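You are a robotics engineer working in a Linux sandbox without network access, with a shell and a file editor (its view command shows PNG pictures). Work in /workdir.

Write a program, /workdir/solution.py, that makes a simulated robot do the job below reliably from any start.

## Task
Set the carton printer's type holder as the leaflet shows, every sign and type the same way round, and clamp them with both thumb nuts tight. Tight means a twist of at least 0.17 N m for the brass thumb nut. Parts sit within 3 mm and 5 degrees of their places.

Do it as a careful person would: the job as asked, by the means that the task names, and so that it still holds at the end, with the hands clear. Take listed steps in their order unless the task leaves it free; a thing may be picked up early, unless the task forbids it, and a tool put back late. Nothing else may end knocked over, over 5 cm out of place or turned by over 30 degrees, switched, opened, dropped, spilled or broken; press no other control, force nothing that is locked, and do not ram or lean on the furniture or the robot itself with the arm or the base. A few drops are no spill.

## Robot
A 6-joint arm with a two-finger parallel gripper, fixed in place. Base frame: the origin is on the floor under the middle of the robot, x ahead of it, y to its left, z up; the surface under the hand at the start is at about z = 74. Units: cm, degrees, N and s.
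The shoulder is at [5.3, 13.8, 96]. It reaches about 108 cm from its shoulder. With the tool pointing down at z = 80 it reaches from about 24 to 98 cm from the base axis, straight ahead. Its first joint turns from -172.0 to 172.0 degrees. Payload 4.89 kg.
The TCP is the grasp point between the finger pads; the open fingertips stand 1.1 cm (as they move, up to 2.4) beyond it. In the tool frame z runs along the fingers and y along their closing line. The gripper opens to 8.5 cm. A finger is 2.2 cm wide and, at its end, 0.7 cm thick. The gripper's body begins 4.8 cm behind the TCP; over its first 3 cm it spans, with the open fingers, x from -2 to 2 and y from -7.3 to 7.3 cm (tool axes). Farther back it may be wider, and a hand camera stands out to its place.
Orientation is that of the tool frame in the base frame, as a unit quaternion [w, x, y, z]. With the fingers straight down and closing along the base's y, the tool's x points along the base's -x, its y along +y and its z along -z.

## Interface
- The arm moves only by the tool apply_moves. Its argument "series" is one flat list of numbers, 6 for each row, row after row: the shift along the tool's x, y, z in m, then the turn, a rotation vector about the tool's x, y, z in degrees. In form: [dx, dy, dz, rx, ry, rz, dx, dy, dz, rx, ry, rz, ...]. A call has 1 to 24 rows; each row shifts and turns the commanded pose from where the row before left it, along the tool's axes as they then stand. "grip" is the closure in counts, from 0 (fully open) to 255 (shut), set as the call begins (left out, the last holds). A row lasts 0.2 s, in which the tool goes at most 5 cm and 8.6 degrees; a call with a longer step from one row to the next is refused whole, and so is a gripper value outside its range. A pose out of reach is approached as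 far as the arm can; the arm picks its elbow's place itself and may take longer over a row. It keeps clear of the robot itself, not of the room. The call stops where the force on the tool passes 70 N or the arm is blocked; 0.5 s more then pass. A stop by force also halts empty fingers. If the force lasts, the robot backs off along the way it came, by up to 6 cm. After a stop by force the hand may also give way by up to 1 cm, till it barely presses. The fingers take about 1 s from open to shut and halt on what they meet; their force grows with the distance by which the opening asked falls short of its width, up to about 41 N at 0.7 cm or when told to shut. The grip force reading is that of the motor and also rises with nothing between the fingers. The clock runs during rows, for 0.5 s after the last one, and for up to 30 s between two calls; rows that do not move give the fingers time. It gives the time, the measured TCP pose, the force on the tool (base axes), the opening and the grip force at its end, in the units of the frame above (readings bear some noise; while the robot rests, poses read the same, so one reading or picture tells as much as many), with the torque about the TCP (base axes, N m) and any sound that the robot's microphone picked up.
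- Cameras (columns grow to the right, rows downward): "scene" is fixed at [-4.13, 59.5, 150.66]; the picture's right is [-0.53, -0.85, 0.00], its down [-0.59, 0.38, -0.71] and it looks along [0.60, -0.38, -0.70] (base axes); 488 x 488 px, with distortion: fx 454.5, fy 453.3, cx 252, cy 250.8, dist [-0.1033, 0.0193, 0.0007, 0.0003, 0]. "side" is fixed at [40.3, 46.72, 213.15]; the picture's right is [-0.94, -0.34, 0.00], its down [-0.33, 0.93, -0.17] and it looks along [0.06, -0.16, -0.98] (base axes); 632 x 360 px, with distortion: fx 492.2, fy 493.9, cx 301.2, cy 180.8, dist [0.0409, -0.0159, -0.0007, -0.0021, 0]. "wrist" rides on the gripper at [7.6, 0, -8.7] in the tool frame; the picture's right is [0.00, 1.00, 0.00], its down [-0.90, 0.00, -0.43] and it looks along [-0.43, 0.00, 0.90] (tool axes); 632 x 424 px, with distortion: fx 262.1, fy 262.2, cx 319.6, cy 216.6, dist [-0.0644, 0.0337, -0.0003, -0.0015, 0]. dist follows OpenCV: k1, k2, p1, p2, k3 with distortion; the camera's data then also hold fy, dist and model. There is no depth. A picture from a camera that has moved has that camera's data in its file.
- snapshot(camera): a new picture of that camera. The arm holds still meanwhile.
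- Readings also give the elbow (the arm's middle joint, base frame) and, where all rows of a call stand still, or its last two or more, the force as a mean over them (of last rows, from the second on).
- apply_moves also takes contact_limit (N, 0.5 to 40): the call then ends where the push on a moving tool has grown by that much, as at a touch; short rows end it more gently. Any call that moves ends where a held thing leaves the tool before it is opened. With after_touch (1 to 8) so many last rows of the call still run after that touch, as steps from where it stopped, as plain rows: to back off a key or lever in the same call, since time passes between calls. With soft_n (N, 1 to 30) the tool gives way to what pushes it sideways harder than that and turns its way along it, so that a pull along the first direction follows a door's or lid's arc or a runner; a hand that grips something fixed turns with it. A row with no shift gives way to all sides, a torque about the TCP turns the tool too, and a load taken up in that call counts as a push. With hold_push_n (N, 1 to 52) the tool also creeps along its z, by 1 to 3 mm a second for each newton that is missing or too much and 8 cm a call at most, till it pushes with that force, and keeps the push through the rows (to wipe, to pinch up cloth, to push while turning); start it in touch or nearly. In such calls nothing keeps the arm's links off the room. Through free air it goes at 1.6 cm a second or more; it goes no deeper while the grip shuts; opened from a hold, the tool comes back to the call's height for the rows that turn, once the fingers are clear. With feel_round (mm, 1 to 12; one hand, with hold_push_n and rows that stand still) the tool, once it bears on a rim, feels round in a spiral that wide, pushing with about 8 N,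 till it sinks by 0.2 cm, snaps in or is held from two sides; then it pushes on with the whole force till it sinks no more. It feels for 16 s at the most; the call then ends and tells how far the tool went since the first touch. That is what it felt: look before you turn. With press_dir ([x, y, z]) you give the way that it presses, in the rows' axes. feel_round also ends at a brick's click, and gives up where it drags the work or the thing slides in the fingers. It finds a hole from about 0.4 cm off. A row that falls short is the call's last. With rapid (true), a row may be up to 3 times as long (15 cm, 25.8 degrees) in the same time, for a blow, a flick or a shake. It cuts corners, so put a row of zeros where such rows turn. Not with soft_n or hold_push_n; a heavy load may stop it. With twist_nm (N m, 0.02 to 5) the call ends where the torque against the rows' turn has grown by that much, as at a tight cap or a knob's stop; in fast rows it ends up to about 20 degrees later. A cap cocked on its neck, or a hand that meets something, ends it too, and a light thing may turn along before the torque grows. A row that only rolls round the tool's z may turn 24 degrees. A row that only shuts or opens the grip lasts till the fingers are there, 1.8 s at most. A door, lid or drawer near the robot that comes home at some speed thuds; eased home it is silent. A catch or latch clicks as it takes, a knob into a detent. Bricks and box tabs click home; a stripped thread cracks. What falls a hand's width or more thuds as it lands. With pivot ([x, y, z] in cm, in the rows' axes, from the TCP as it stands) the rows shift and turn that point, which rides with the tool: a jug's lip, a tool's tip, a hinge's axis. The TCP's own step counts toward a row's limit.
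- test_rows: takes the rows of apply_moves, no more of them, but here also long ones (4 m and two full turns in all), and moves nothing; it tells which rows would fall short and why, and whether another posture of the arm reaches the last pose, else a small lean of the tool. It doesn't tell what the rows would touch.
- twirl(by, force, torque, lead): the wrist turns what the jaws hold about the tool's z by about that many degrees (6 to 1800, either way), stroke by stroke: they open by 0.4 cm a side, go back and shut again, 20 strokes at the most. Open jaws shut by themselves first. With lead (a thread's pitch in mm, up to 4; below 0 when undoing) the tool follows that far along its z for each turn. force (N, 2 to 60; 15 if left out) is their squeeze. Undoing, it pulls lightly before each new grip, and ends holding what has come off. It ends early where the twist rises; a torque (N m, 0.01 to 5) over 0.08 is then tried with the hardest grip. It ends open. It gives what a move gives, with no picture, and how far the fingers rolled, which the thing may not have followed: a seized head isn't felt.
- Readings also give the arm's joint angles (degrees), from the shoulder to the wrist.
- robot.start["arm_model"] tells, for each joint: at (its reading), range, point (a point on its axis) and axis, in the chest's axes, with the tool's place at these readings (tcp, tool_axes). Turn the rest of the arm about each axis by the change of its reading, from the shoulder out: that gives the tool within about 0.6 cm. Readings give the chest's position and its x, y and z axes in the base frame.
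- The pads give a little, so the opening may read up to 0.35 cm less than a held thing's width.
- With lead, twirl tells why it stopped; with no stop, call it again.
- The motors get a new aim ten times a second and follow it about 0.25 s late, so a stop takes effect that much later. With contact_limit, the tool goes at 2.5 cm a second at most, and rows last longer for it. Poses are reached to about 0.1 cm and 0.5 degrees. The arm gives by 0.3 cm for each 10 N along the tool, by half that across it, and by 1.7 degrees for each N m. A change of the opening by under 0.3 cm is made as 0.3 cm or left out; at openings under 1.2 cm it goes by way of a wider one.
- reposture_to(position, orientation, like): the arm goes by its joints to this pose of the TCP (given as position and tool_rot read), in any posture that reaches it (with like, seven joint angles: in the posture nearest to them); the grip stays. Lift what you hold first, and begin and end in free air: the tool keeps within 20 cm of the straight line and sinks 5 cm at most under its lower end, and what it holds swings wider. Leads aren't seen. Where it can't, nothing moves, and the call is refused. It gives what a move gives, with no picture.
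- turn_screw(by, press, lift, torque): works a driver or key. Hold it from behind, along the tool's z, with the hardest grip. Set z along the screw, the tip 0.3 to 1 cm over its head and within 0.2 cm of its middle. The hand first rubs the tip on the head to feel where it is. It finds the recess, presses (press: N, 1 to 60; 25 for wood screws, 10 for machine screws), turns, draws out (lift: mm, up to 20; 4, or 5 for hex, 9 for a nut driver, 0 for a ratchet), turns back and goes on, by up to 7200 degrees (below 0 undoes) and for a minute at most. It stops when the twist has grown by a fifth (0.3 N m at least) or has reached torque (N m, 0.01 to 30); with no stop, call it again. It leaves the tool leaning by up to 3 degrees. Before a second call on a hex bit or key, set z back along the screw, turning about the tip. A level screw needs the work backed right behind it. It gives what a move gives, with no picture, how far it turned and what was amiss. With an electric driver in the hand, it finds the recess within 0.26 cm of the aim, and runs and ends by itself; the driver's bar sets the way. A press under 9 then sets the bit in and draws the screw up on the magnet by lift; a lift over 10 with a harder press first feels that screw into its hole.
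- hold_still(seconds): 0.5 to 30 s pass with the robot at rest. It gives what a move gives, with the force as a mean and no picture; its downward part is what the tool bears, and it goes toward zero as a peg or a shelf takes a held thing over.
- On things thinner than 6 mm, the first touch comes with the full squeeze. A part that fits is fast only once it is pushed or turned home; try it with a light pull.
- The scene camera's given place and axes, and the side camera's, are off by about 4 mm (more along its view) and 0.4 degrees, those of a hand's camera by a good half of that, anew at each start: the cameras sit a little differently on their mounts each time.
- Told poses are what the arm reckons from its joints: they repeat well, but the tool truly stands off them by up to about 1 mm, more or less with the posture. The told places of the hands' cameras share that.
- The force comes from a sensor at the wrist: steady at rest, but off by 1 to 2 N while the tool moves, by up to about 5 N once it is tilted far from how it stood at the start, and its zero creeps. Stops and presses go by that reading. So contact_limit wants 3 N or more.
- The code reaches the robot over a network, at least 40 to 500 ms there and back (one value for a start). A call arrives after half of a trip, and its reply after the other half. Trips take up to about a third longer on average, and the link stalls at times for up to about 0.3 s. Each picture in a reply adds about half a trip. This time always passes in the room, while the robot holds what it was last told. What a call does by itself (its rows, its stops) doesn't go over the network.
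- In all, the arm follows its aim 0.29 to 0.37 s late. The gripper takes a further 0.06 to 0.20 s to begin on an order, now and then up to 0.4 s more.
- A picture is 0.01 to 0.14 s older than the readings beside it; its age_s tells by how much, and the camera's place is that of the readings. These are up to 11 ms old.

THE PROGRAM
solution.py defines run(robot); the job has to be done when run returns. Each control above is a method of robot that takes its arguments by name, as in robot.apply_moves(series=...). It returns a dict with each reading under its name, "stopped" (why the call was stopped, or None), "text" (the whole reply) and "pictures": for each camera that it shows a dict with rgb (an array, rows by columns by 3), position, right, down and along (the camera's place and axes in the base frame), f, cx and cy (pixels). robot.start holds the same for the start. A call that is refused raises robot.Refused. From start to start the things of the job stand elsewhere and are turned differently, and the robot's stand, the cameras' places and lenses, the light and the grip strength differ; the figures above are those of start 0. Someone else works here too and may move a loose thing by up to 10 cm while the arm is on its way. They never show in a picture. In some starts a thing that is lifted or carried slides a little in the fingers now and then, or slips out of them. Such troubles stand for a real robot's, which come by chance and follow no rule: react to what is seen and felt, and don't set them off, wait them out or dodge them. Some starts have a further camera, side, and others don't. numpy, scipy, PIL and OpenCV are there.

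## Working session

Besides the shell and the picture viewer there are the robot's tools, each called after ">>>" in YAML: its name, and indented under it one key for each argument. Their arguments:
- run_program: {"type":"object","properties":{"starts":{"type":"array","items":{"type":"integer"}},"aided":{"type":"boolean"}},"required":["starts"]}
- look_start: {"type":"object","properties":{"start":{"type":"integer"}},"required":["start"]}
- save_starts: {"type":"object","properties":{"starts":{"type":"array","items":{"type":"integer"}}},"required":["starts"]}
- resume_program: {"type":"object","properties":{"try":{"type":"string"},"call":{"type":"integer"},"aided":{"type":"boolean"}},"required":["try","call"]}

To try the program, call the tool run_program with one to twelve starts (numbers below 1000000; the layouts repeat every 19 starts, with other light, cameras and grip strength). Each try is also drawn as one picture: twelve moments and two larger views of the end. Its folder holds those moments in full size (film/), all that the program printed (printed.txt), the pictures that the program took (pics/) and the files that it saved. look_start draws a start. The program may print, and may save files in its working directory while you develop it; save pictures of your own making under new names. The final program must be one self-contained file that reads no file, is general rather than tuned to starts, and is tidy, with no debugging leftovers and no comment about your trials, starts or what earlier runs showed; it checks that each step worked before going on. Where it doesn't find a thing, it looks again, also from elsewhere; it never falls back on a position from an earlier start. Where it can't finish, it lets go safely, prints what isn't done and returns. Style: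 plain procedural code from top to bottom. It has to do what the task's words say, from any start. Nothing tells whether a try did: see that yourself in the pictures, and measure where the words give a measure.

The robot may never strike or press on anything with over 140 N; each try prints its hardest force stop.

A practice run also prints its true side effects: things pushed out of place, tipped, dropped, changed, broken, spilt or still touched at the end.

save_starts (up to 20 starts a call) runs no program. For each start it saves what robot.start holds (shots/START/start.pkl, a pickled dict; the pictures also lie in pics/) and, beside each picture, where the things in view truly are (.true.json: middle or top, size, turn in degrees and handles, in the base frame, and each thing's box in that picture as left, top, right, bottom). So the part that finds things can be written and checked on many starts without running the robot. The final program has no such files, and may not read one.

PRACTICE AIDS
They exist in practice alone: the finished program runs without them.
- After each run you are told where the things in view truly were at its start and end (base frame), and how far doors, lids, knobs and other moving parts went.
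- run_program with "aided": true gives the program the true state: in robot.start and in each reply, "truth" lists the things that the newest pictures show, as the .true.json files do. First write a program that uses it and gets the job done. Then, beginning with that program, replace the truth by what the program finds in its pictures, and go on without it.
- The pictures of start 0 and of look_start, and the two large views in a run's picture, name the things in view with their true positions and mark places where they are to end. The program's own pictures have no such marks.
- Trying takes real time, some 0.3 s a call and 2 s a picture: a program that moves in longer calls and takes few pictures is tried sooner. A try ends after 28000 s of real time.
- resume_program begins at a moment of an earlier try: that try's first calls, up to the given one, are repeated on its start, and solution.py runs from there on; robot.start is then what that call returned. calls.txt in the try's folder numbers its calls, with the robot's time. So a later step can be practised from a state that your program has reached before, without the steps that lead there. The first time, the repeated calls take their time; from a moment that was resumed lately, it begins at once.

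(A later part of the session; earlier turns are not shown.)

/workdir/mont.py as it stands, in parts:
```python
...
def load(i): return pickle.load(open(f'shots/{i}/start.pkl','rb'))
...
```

```bash
cd /workdir && cat > base.py <<'E'
import numpy as np, cv2
from scipy.spatial.transform import Rotation as Rot

def pose_of(r):
    w,x,y,z=r['tool_rot']
    return np.array(r['position'],float), Rot.from_quat([x,y,z,w]).as_matrix()
def down(yaw):
    # tool x points along heading yaw (deg), z down
    a=np.radians(yaw); x=np.array([np.cos(a),np.sin(a),0]); z=np.array([0,0,-1.])
    return np.c_[x,np.cross(z,x),z]
def rows_to(p0,R0,p1,R1,step=4.0,turn=8.0):
    rv=Rot.from_matrix(R0.T@R1).as_rotvec(degrees=True)
    n=max(1,int(np.ceil(max(np.linalg.norm(p1-p0)/step,np.linalg.norm(rv)/turn))))
    out=[];R=R0
    for i in range(n):
        out.append(list(R.T@(p1-p0)/n/100)+list(rv/n))
        R=R@Rot.from_rotvec(rv/n,degrees=True).as_matrix()
    return out
class Arm:
    def __init__(s,robot):
        s.robot=robot; s.r=robot.start; s.p,s.R=pose_of(s.r)
    def go(s,p,R,step=4.0,turn=8.0,**k):
        p=np.array(p,float)
        rows=rows_to(s.p,s.R,p,R,step,turn)
        for i in range(0,len(rows),24):
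            s.r=s.robot.apply_moves(series=[float(v) for r in rows[i:i+24] for v in r],**k)
        s.p,s.R=pose_of(s.r)
        print('go',np.round(p,2),'->',s.p,'err',np.round(s.p-p,2),np.round(Rot.from_matrix(R.T@s.R).as_rotvec(degrees=True),2),s.r['stopped'],s.r['clock'],list(s.r.get('pictures',{})))
        return s.r
CAM=np.array([7.6,0,-8.7])
def cam_pose(c,along,up):
    # tool pose that puts the camera at c looking along
    al=np.array(along,float);al/=np.linalg.norm(al)
    dn=-np.array(up,float);dn-=al*(dn@al);dn/=np.linalg.norm(dn)
    ri=np.cross(dn,al)
    C=np.c_[ri,dn,al]; Ct=np.c_[[0,1,0],[-0.9034,0,-0.4288],[-0.4288,0,0.9034]]
    R=C@Ct.T
    return np.array(c)-R@CAM,R
E
cat base.py > solution.py; cat >> solution.py <<'E'
def run(robot):
    a=Arm(robot)
    T={t['name']:t for t in robot.start['truth']} if isinstance(robot.start['truth'],list) else None
    print(robot.start['truth'] if T is None else list(T))
    L=T['leaflet']; y=np.radians(L['yaw']); ex=np.array([np.cos(y),np.sin(y),0]); ey=np.array([-np.sin(y),np.cos(y),0]); ez=np.array([0,0,1.])
    c=np.array(L['centre'])
    up=np.array(ey*0.5+ez*0.866); n=-ey*0.866+ez*0.5
    c=c-ey*2
    # camera picture's up is the tool's +x side; keep the fingers below -> picture is upright when camera on top
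    p,R=cam_pose(c+n*32,-n,-up)
    print(p,R)
    r=a.go(p,R); print(r['text'])
    r=robot.snapshot(camera='wrist'); print(r['text'], r.keys())
    for du,dv in [(-13,-3),(0,-3),(13,-3),(13,8),(0,8),(-13,8)]:
        p,R=cam_pose(c+n*20+ex*du+up*dv,-n,-up)
        a.go(p,R); robot.snapshot(camera='wrist')
E
```

```text
(no output)
```

>>> look_start:
  start: 8

```text
clock: 0.0
position: [54.12, -14.26, 100.16]
tool_rot: [0.0, 0.0, 1.0, 0.0]
wrist_force: [0.0, 0.0, 0.0]
ft_torque: [0.0, 0.0, 0.0]
finger_gap: 8.52
finger_force: 0.0
joint angles: [-32.0, 2.4, 0.0, 108.7, 111.1, 90.0, -32.0]
elbow: [7.91, -0.39, 138.48]
chest position: [0.01, 0.01, 96.01]
chest axes: [[1.0, 0.0002, 0.0], [-0.0002, 1.0, 0.0], [0.0, 0.0, 1.0]]
pictures: runs/002_start8/pics/000_scene.png, runs/002_start8/pics/000_wrist.png, runs/002_start8/pics/000_side.png
```

View /workdir/runs/002_start8/pics/000_scene.png

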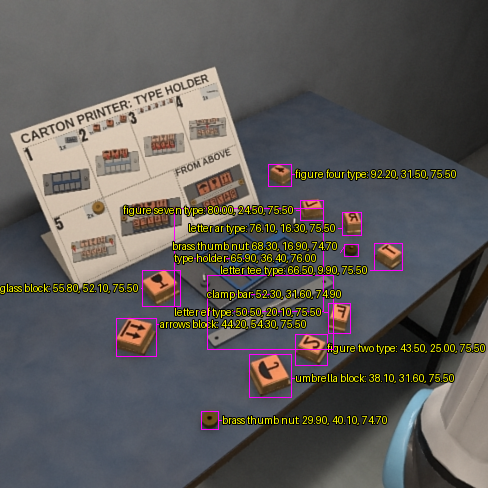

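>>> run_program:
  starts: [0]
  aided: true

```text
start 0: the program ran to its end; ended at 16 s after 14 calls; force stops 0; side effects: none; picture: runs/003_start0/film.png
truly, at the start (base frame, cm): type holder middle [58.4, 29.2, 76.0], turned -57.0 degrees; arrows block middle [28.5, 38.6, 75.5], turned -85.0 degrees; glass block middle [29.8, 27.7, 75.5], turned 136.0 degrees; umbrella block middle [41.5, 57.9, 75.5], turned 48.0 degrees; letter ar type middle [74.8, 11.4, 75.5], turned -156.0 degrees; figure four type middle [72.4, -3.7, 75.5], turned -102.0 degrees; figure seven type middle [82.5, 12.7, 75.5], turned 61.0 degrees; letter ef type middle [43.6, 42.2, 75.5], turned 106.0 degrees; figure two type middle [49.3, 5.5, 75.5], turned -78.0 degrees; clamp bar middle [45.4, 21.9, 74.9], turned -51.0 degrees; brass thumb nut middle [45.3, 10.4, 74.7], turned 98.0 degrees; brass thumb nut middle [42.9, 15.5, 74.7], turned -102.0 degrees; letter tee type middle [59.4, 2.8, 75.5], turned -45.0 degrees; leaflet middle [73.8, 51.3, 87.3], turned -51.0 degrees
truly, at the end (base frame, cm): type holder middle [58.4, 29.2, 76.0], turned -57.0 degrees; arrows block middle [28.5, 38.6, 75.5], turned -85.0 degrees; glass block middle [29.8, 27.7, 75.5], turned 136.0 degrees; umbrella block middle [41.5, 57.9, 75.5], turned 48.0 degrees; letter ar type middle [74.8, 11.4, 75.5], turned -156.0 degrees; figure four type middle [72.4, -3.7, 75.5], turned -102.0 degrees; figure seven type middle [82.5, 12.7, 75.5], turned 61.0 degrees; letter ef type middle [43.6, 42.2, 75.5], turned 106.0 degrees; figure two type middle [49.3, 5.5, 75.5], turned -78.0 degrees; clamp bar middle [45.4, 21.9, 74.9], turned -51.0 degrees; brass thumb nut middle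 [45.3, 10.4, 74.7], turned 98.0 degrees; brass thumb nut middle [42.9, 15.5, 74.7], turned -102.0 degrees; leaflet middle [73.8, 51.3, 87.3], turned -51.0 degrees
['type holder', 'arrows block', 'glass block', 'umbrella block', 'letter ar type', 'figure four type', 'figure seven type', 'letter ef type', 'figure two type', 'clamp bar', 'brass thumb nut', 'letter tee type', 'leaflet']
[ 59.41073272  39.64780111 100.45585991] [[-0.63963691 -0.62932039  0.44138541]
 [-0.51796775  0.77714596  0.35742686]
 [-0.5679569   0.         -0.82305891]]
go [ 59.41  39.65 100.46] -> [ 59.49  39.62 100.49] err [ 0.08 -0.03  0.03] [0.18 0.35 0.06] None 2.3 []
clock: 2.3
position: [59.49, 39.62, 100.49]
tool_rot: [0.278, -0.318, 0.901, 0.097]
wrist_force: [0.2, -1.5, -1.1]
ft_torque: [0.3, -0.05, 0.12]
finger_gap: 8.52
finger_force: 0.1
joint angles: [21.3, 14.3, 0.0, 110.1, 157.5, 80.2, -14.7]
elbow: [15.5, 4.51, 137.2]
joints allow a turn about the tool's z of: [190.0, -160.0]
chest position: [-0.0, -0.02, 96.01]
chest axes: [[1.0, 0.0001, 0.0], [-0.0001, 1.0, 0.0], [0.0, 0.0, 1.0]]
taken dict_keys(['stopped', 'text', 'taken', 'truth', 'pictures'])
go [58.14 55.35 91.86] -> [58.14 55.4  91.92] err [0.   0.05 0.06] [-0.06  0.01  0.1 ] None 4.7 []
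go [66.32 45.24 91.86] -> [66.38 45.26 91.85] err [ 0.06  0.02 -0.01] [ 0.01 -0.2   0.08] None 7.0 []
go [74.5  35.14 91.86] -> [74.52 35.21 91.86] err [0.02 0.07 0.  ] [ 0.07 -0.28 -0.21] None 9.2 []
go [ 78.78  38.6  101.38] -> [ 78.74  38.57 101.37] err [-0.04 -0.03 -0.01] [-0.23  0.37 -0.04] None 11.1 []
go [ 70.6   48.7  101.38] -> [ 70.63  48.72 101.38] err [ 0.03  0.02 -0.  ] [ 0.28 -0.37 -0.05] None 13.3 []
go [ 62.41  58.81 101.38] -> [ 62.44  58.8  101.41] err [ 0.03 -0.01  0.03] [-0.02  0.28  0.13] None 15.5 []
```

```bash
cd /workdir && ls runs/003_start0 runs/003_start0/pics; cat runs/003_start0/calls.txt; python3 -c "
import cv2,glob,numpy as np
fs=sorted(glob.glob('runs/003_start0/pics/*wrist.png'));print(fs)
ims=[cv2.imread(f)[::-1,::-1] for f in fs[-7:]]
cv2.imwrite('a0.png',cv2.resize(ims[0],None,fx=2.5,fy=2.5,interpolation=cv2.INTER_CUBIC))
cv2.imwrite('a1.png',np.vstack([np.hstack(ims[6:3:-1]),np.hstack(ims[1:4])]))
"
```

```text
runs/003_start0:
calls.txt
film
film.png
pics
printed.txt
solution.py

runs/003_start0/pics:
000_scene.json
000_scene.png
000_side.json
000_side.png
000_wrist.json
000_wrist.png
002_wrist.json
002_wrist.png
004_wrist.json
004_wrist.png
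007_wrist.json
007_wrist.png
009_wrist.json
009_wrist.png
011_wrist.json
011_wrist.png
014_wrist.json
014_wrist.png
016_wrist.json
016_wrist.png
1 2.3 s apply_moves
2 2.6 s snapshot
3 4.7 s apply_moves
4 5.0 s snapshot
5 7.0 s apply_moves
6 7.2 s snapshot
7 9.2 s apply_moves
8 9.4 s snapshot
9 11.1 s apply_moves
10 11.4 s snapshot
11 13.3 s apply_moves
12 13.6 s snapshot
13 15.5 s apply_moves
14 15.8 s snapshot
['runs/003_start0/pics/000_wrist.png', 'runs/003_start0/pics/002_wrist.png', 'runs/003_start0/pics/004_wrist.png', 'runs/003_start0/pics/007_wrist.png', 'runs/003_start0/pics/009_wrist.png', 'runs/003_start0/pics/011_wrist.png', 'runs/003_start0/pics/014_wrist.png', 'runs/003_start0/pics/016_wrist.png']
```

View /workdir/a0.png

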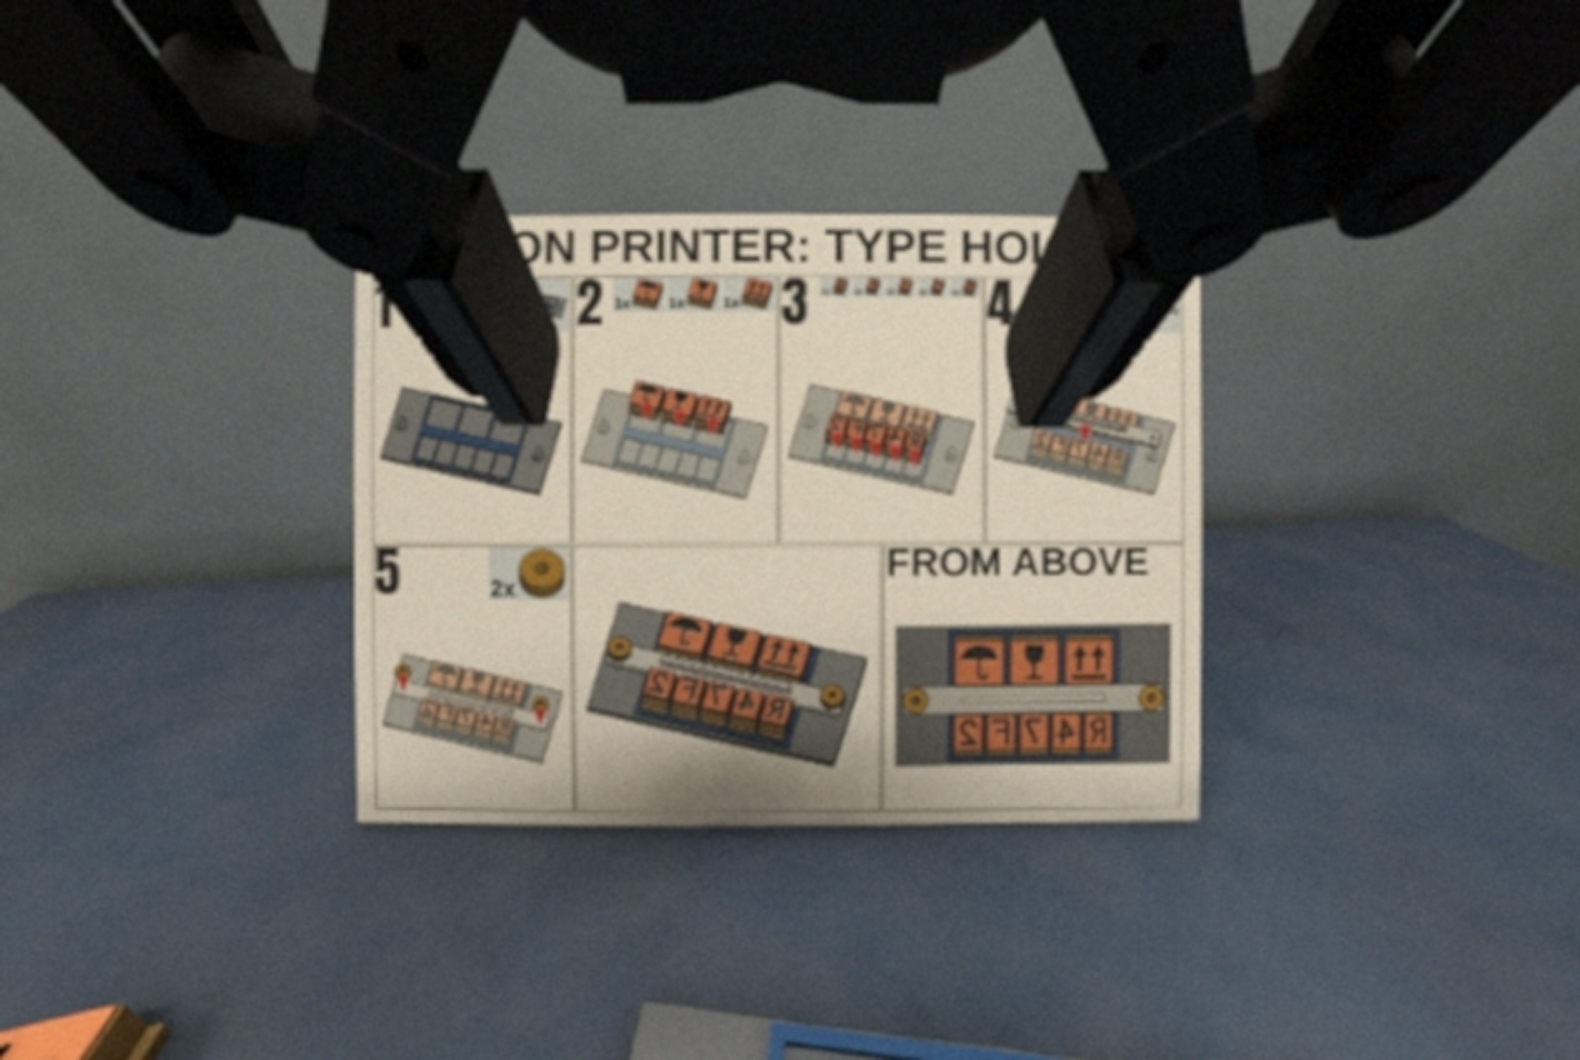

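View /workdir/a1.png

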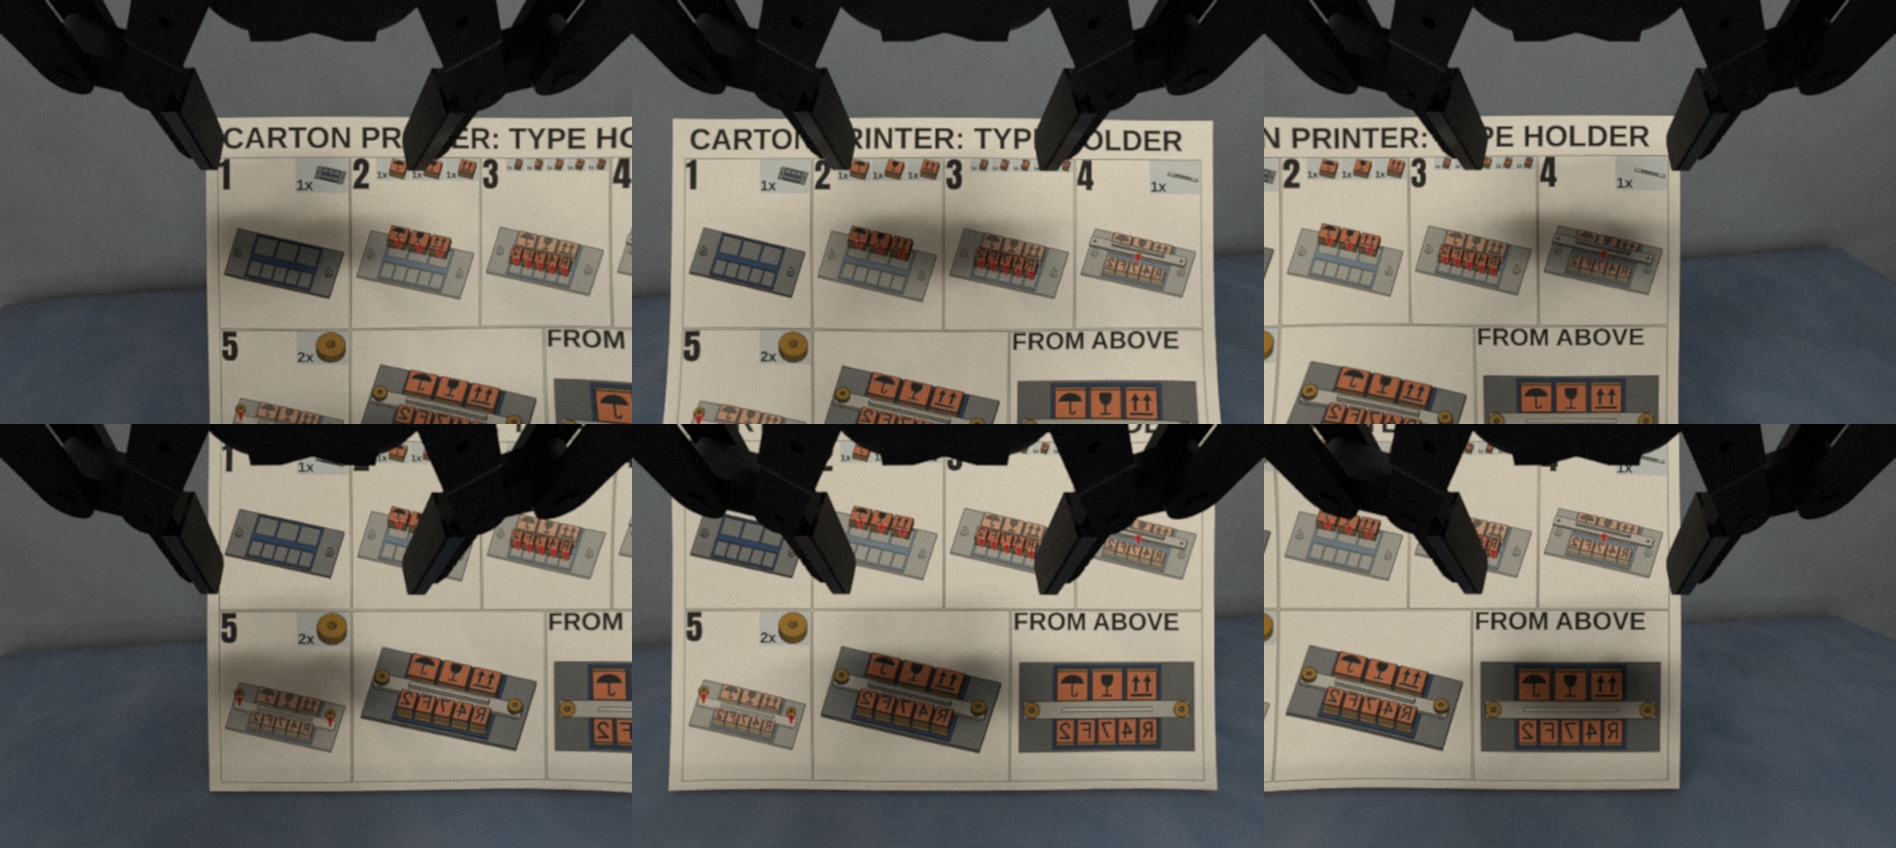

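```bash
cd /workdir && cat base.py > solution.py; cat >> solution.py <<'E'
def run(robot):
    a=Arm(robot)
    T={t['name']:t for t in robot.start['truth']}
    ez=np.array([0,0,1.])
    def look(c,d,az,el):
        az,el=np.radians([az,el]); al=np.array([np.cos(az)*np.cos(el),np.sin(az)*np.cos(el),-np.sin(el)])
        h=np.array([np.cos(az),np.sin(az),0])
        # target seen 15 degrees above the axis
        e2=el-np.radians(10); ax=h*np.cos(e2)-ez*np.sin(e2)
        p,R=cam_pose(np.array(c)-al*d,ax,-(h*np.sin(e2)+ez*np.cos(e2)))
        print('tcp',p)
        a.go([p[0],p[1],max(p[2],88)],R)
        a.go(p,R); robot.snapshot(camera='wrist')
        a.go([p[0],p[1],max(p[2],88)],R)
    H=T['type holder']; y=np.radians(H['yaw']); ex=np.array([np.cos(y),np.sin(y),0]); ey=np.array([-np.sin(y),np.cos(y),0])
    c=np.array(H['centre']); c[2]=75
    look(c,22,H['yaw']+90,90)
    look(c,17,H['yaw']+90,55)
    look(c+ex*11.5,14,H['yaw']+90,40)
    look(c+ex*11.5,16,H['yaw']+90,80)
    for n,az,el,d in [('letter ef type',0,35,13),('letter ef type',90,35,13),('letter ef type',90,90,18),('umbrella block',0,35,13),('umbrella block',90,35,13),('brass thumb nut',0,38,13),('brass thumb nut',0,85,16),('clamp bar',90,45,16),('clamp bar',90,88,20)]:
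        t=T[n]; A=t['yaw']+az
        while A>110: A-=180
        while A<-70: A+=180
        look(t['centre'],d,A,el)
E
python3 - <<'E'
import pickle,cv2,numpy as np,json
ims=[]
for i in range(19):
    im=pickle.load(open(f'/workdir/shots/{i}/start.pkl','rb'))['pictures']['scene']['rgb']
    hsv=cv2.cvtColor(im,cv2.COLOR_RGB2HSV)
    m=((hsv[...,2]>120)&(hsv[...,1]<70)).astype(np.uint8)
    m=cv2.morphologyEx(m,cv2.MORPH_CLOSE,np.ones((3,3)))
    best=None
    for c in cv2.findContours(m,cv2.RETR_EXTERNAL,cv2.CHAIN_APPROX_SIMPLE)[0]:
        h=cv2.convexHull(c);A=cv2.contourArea(h)
        k=np.zeros_like(m);cv2.fillPoly(k,[h],1)
        s=((hsv[...,0]<12)&(hsv[...,1]>100)&(k>0)).sum()*(cv2.contourArea(c)/max(A,1)>0.85)
        if A>5000 and(best is None or s>best[0]):best=(s,h)
    if best is None: ims.append(np.zeros((300,380,3),np.uint8));continue
    x,y,w,h=cv2.boundingRect(best[1])
    ims.append(cv2.resize(im[y+h//3:y+h,x+w//4:x+w,::-1],(380,300),interpolation=cv2.INTER_CUBIC))
ims.append(ims[0]*0)
cv2.imwrite('/workdir/a0.png',np.vstack([np.hstack(ims[i:i+5]) for i in range(0,20,5)]))
E
```

```text
(no output)
```

View /workdir/a0.png

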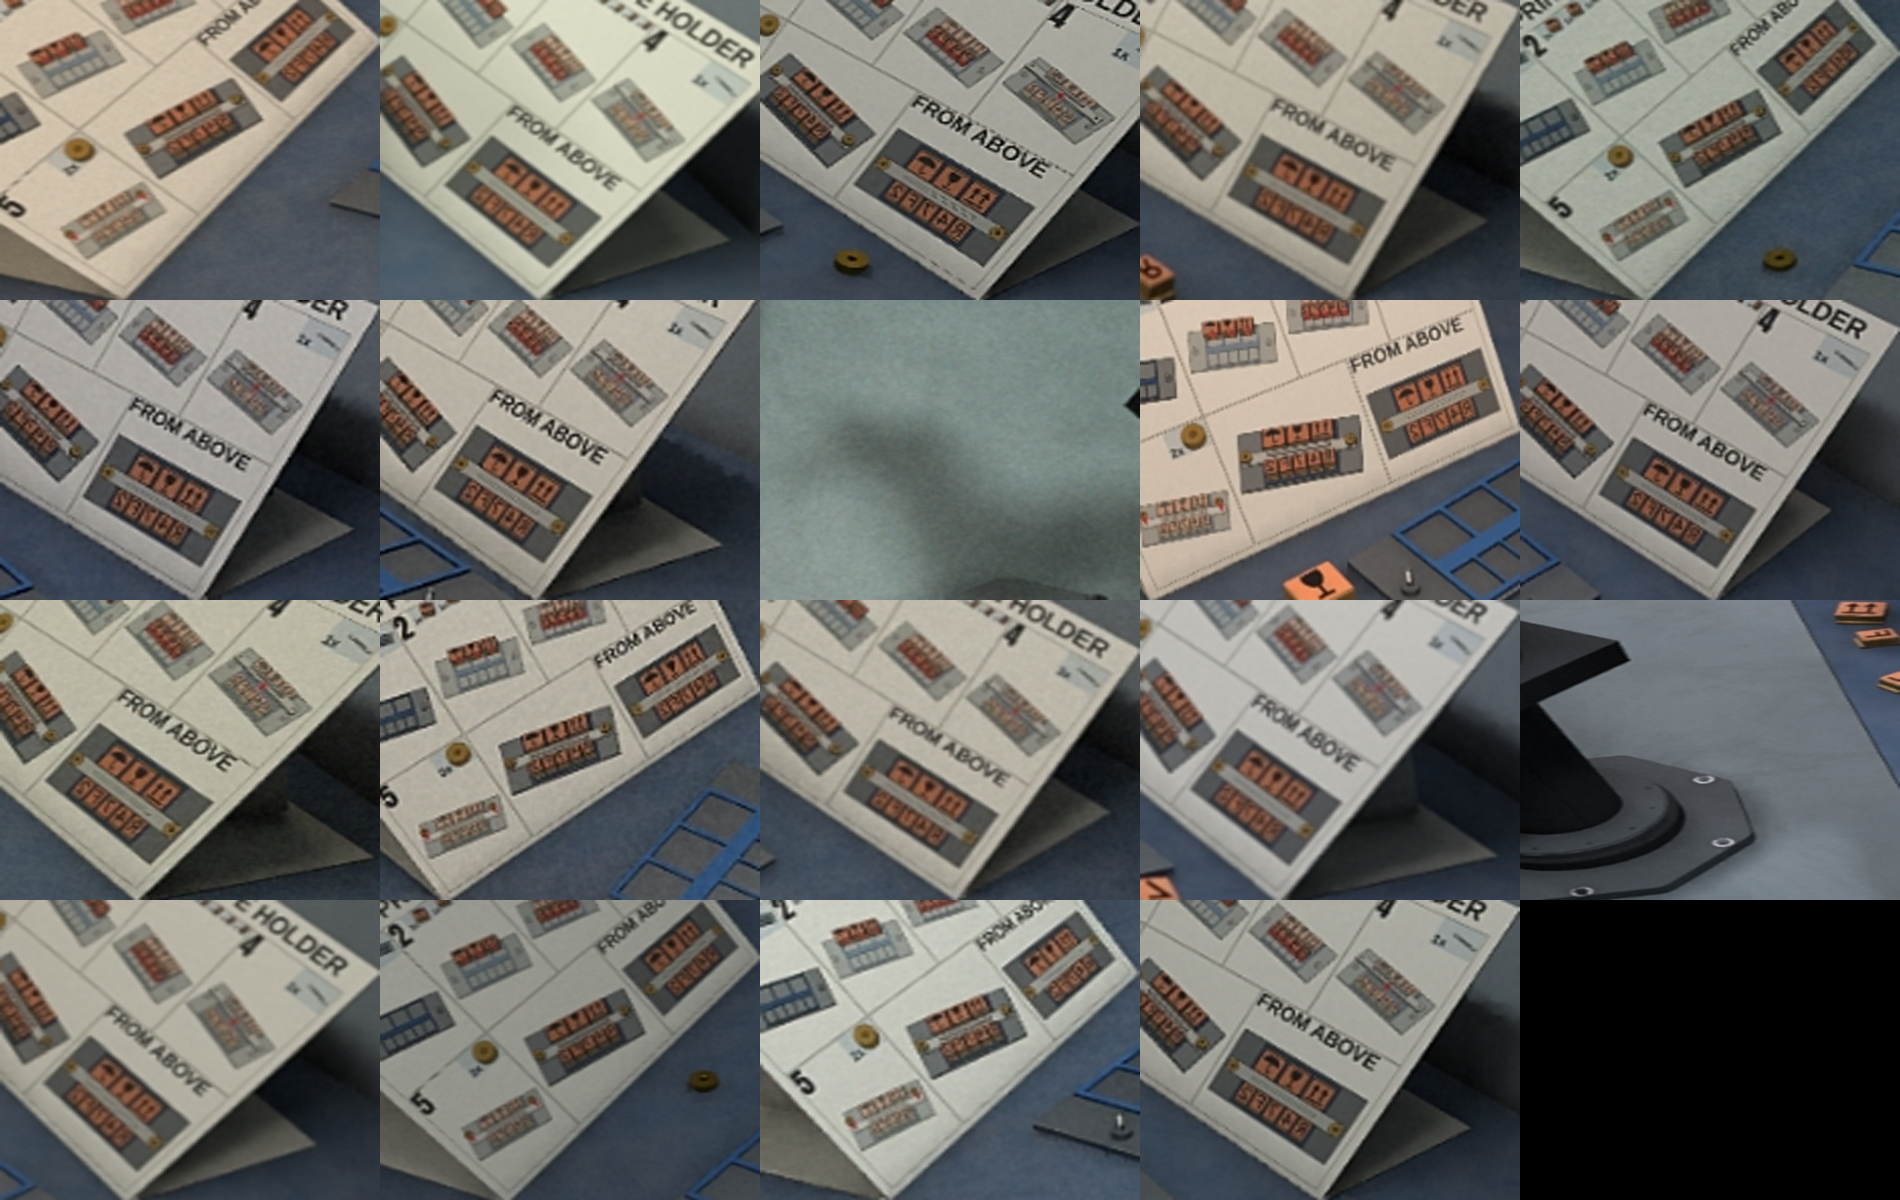

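>>> run_program:
  starts: [0]
  aided: true

```text
start 0: the program ran to its end; ended at 75 s after 52 calls; force stops 0; side effects: none; picture: runs/004_start0/film.png
truly, at the start (base frame, cm): type holder middle [58.4, 29.2, 76.0], turned -57.0 degrees; arrows block middle [28.5, 38.6, 75.5], turned -85.0 degrees; glass block middle [29.8, 27.7, 75.5], turned 136.0 degrees; umbrella block middle [41.5, 57.9, 75.5], turned 48.0 degrees; letter ar type middle [74.8, 11.4, 75.5], turned -156.0 degrees; figure four type middle [72.4, -3.7, 75.5], turned -102.0 degrees; figure seven type middle [82.5, 12.7, 75.5], turned 61.0 degrees; letter ef type middle [43.6, 42.2, 75.5], turned 106.0 degrees; figure two type middle [49.3, 5.5, 75.5], turned -78.0 degrees; clamp bar middle [45.4, 21.9, 74.9], turned -51.0 degrees; brass thumb nut middle [45.3, 10.4, 74.7], turned 98.0 degrees; brass thumb nut middle [42.9, 15.5, 74.7], turned -102.0 degrees; letter tee type middle [59.4, 2.8, 75.5], turned -45.0 degrees; leaflet middle [73.8, 51.3, 87.3], turned -51.0 degrees
truly, at the end (base frame, cm): type holder middle [58.4, 29.2, 76.0], turned -57.0 degrees; arrows block middle [28.5, 38.6, 75.5], turned -85.0 degrees; glass block middle [29.8, 27.7, 75.5], turned 136.0 degrees; umbrella block middle [41.5, 57.9, 75.5], turned 48.0 degrees; letter ar type middle [74.8, 11.4, 75.5], turned -156.0 degrees; figure four type middle [72.4, -3.7, 75.5], turned -102.0 degrees; figure seven type middle [82.5, 12.7, 75.5], turned 61.0 degrees; letter ef type middle [43.6, 42.2, 75.5], turned 106.0 degrees; figure two type middle [49.3, 5.5, 75.5], turned -78.0 degrees; clamp bar middle [45.4, 21.9, 74.9], turned -51.0 degrees; brass thumb nut middle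 [45.3, 10.4, 74.7], turned 98.0 degrees; brass thumb nut middle [42.9, 15.5, 74.7], turned -102.0 degrees; letter tee type middle [59.4, 2.8, 75.5], turned -45.0 degrees; leaflet middle [73.8, 51.3, 87.3], turned -51.0 degrees
97] err [ 0.02 -0.03 -0.03] [-0.13 -0.09 -0.09] None 33.3 []
tcp [48.42394606 43.58324428 83.09489005]
go [48.42 43.58 88.  ] -> [48.41 43.56 88.05] err [-0.01 -0.02  0.05] [-0.17  0.26  0.44] None 35.7 []
go [48.42 43.58 83.09] -> [48.44 43.59 83.01] err [ 0.02  0.01 -0.08] [0.15 0.07 0.01] None 37.1 []
go [48.42 43.58 88.  ] -> [48.4  43.56 88.02] err [-0.02 -0.02  0.02] [ 0.05 -0.18  0.12] None 38.9 []
tcp [42.00371944 58.45943711 81.09915811]
go [42.   58.46 88.  ] -> [41.96 58.48 88.03] err [-0.04  0.02  0.03] [-0.2  0.  -0.1] None 41.6 []
go [42.   58.46 81.1 ] -> [42.08 58.38 81.13] err [ 0.08 -0.08  0.03] [-0.12 -0.11 -0.02] None 43.0 []
go [42.   58.46 88.  ] -> [41.95 58.49 87.99] err [-0.05  0.03 -0.01] [-0.12 -0.11 -0.02] None 44.8 []
tcp [42.05943711 57.39628056 81.09915811]
go [42.06 57.4  88.  ] -> [42.06 57.35 88.09] err [ 0.   -0.05  0.09] [ 0.26 -0.34 -0.21] None 48.1 []
go [42.06 57.4  81.1 ] -> [42.09 57.47 81.04] err [ 0.03  0.07 -0.06] [0.05 0.31 0.32] None 49.6 []
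go [42.06 57.4  88.  ] -> [42.01 57.43 87.94] err [-0.05  0.03 -0.06] [ 0.13 -0.15 -0.05] None 51.3 []
tcp [43.11722665 16.52197106 80.25208632]
go [43.12 16.52 88.  ] -> [43.19 16.54 87.96] err [ 0.07  0.02 -0.04] [ 0.07 -0.46  0.22] None 55.5 []
go [43.12 16.52 80.25] -> [43.12 16.44 80.29] err [ 0.   -0.08  0.04] [-0.2   0.23 -0.31] None 56.9 []
go [43.12 16.52 88.  ] -> [43.1  16.55 87.91] err [-0.02  0.03 -0.09] [0.2  0.12 0.16] None 58.7 []
tcp [43.83801963 19.9130354  80.71097768]
go [43.84 19.91 88.  ] -> [43.81 19.88 88.03] err [-0.03 -0.03  0.03] [ 0.19 -0.21 -0.17] None 60.9 []
go [43.84 19.91 80.71] -> [43.82 19.94 80.77] err [-0.02  0.03  0.06] [-0.27  0.33  0.04] None 62.2 []
go [43.84 19.91 88.  ] -> [43.78 19.85 87.94] err [-0.06 -0.06 -0.06] [ 0.24 -0.29  0.09] None 64.0 []
tcp [45.08317583 21.64344085 82.40469286]
go [45.08 21.64 88.  ] -> [45.2  21.65 88.02] err [0.12 0.01 0.02] [-0.29  0.13 -0.08] None 66.4 []
go [45.08 21.64 82.4 ] -> [45.04 21.65 82.44] err [-0.04  0.01  0.04] [0.44 0.   0.1 ] None 67.8 []
go [45.08 21.64 88.  ] -> [45.11 21.64 87.99] err [ 0.03 -0.   -0.01] [-0.25  0.03 -0.09] None 69.6 []
tcp [49.03738076 24.84549287 84.66418293]
go [49.04 24.85 88.  ] -> [48.97 24.82 88.03] err [-0.07 -0.03  0.03] [ 0.2  -0.16 -0.04] None 71.8 []
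go [49.04 24.85 84.66] -> [49.07 24.85 84.65] err [ 0.03  0.   -0.01] [-0.28  0.15 -0.09] None 73.0 []
go [49.04 24.85 88.  ] -> [49.03 24.83 87.91] err [-0.01 -0.02 -0.09] [ 0.3  -0.13 -0.02] None 74.6 []
```

```bash
cd /workdir && python3 -c "
import cv2,glob,numpy as np
fs=sorted(glob.glob('runs/004_start0/pics/*wrist.png'))[1:];print(fs)
ims=[cv2.imread(f)[::-1,::-1] for f in fs]
up=lambda a,s:cv2.resize(a,None,fx=s,fy=s,interpolation=cv2.INTER_CUBIC)
g=lambda a:(255*(a/255.)**0.7).astype(np.uint8)
cv2.imwrite('a0.png',g(up(np.vstack([np.hstack(ims[0:2]),np.hstack(ims[2:4])]),1.5)))
c=[up(a[170:370,190:440],2.5) for a in ims[4:]]
cv2.imwrite('a1.png',g(np.vstack([np.hstack(c[0:3]),np.hstack(c[3:6]),np.hstack(c[6:9])])))
cv2.imwrite('a2.png',g(up(np.vstack([ims[-2][130:],ims[-1][130:]]),2.5)))
"
```

```text
['runs/004_start0/pics/003_wrist.png', 'runs/004_start0/pics/008_wrist.png', 'runs/004_start0/pics/013_wrist.png', 'runs/004_start0/pics/018_wrist.png', 'runs/004_start0/pics/023_wrist.png', 'runs/004_start0/pics/028_wrist.png', 'runs/004_start0/pics/033_wrist.png', 'runs/004_start0/pics/038_wrist.png', 'runs/004_start0/pics/043_wrist.png', 'runs/004_start0/pics/048_wrist.png', 'runs/004_start0/pics/053_wrist.png', 'runs/004_start0/pics/058_wrist.png', 'runs/004_start0/pics/063_wrist.png']
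```

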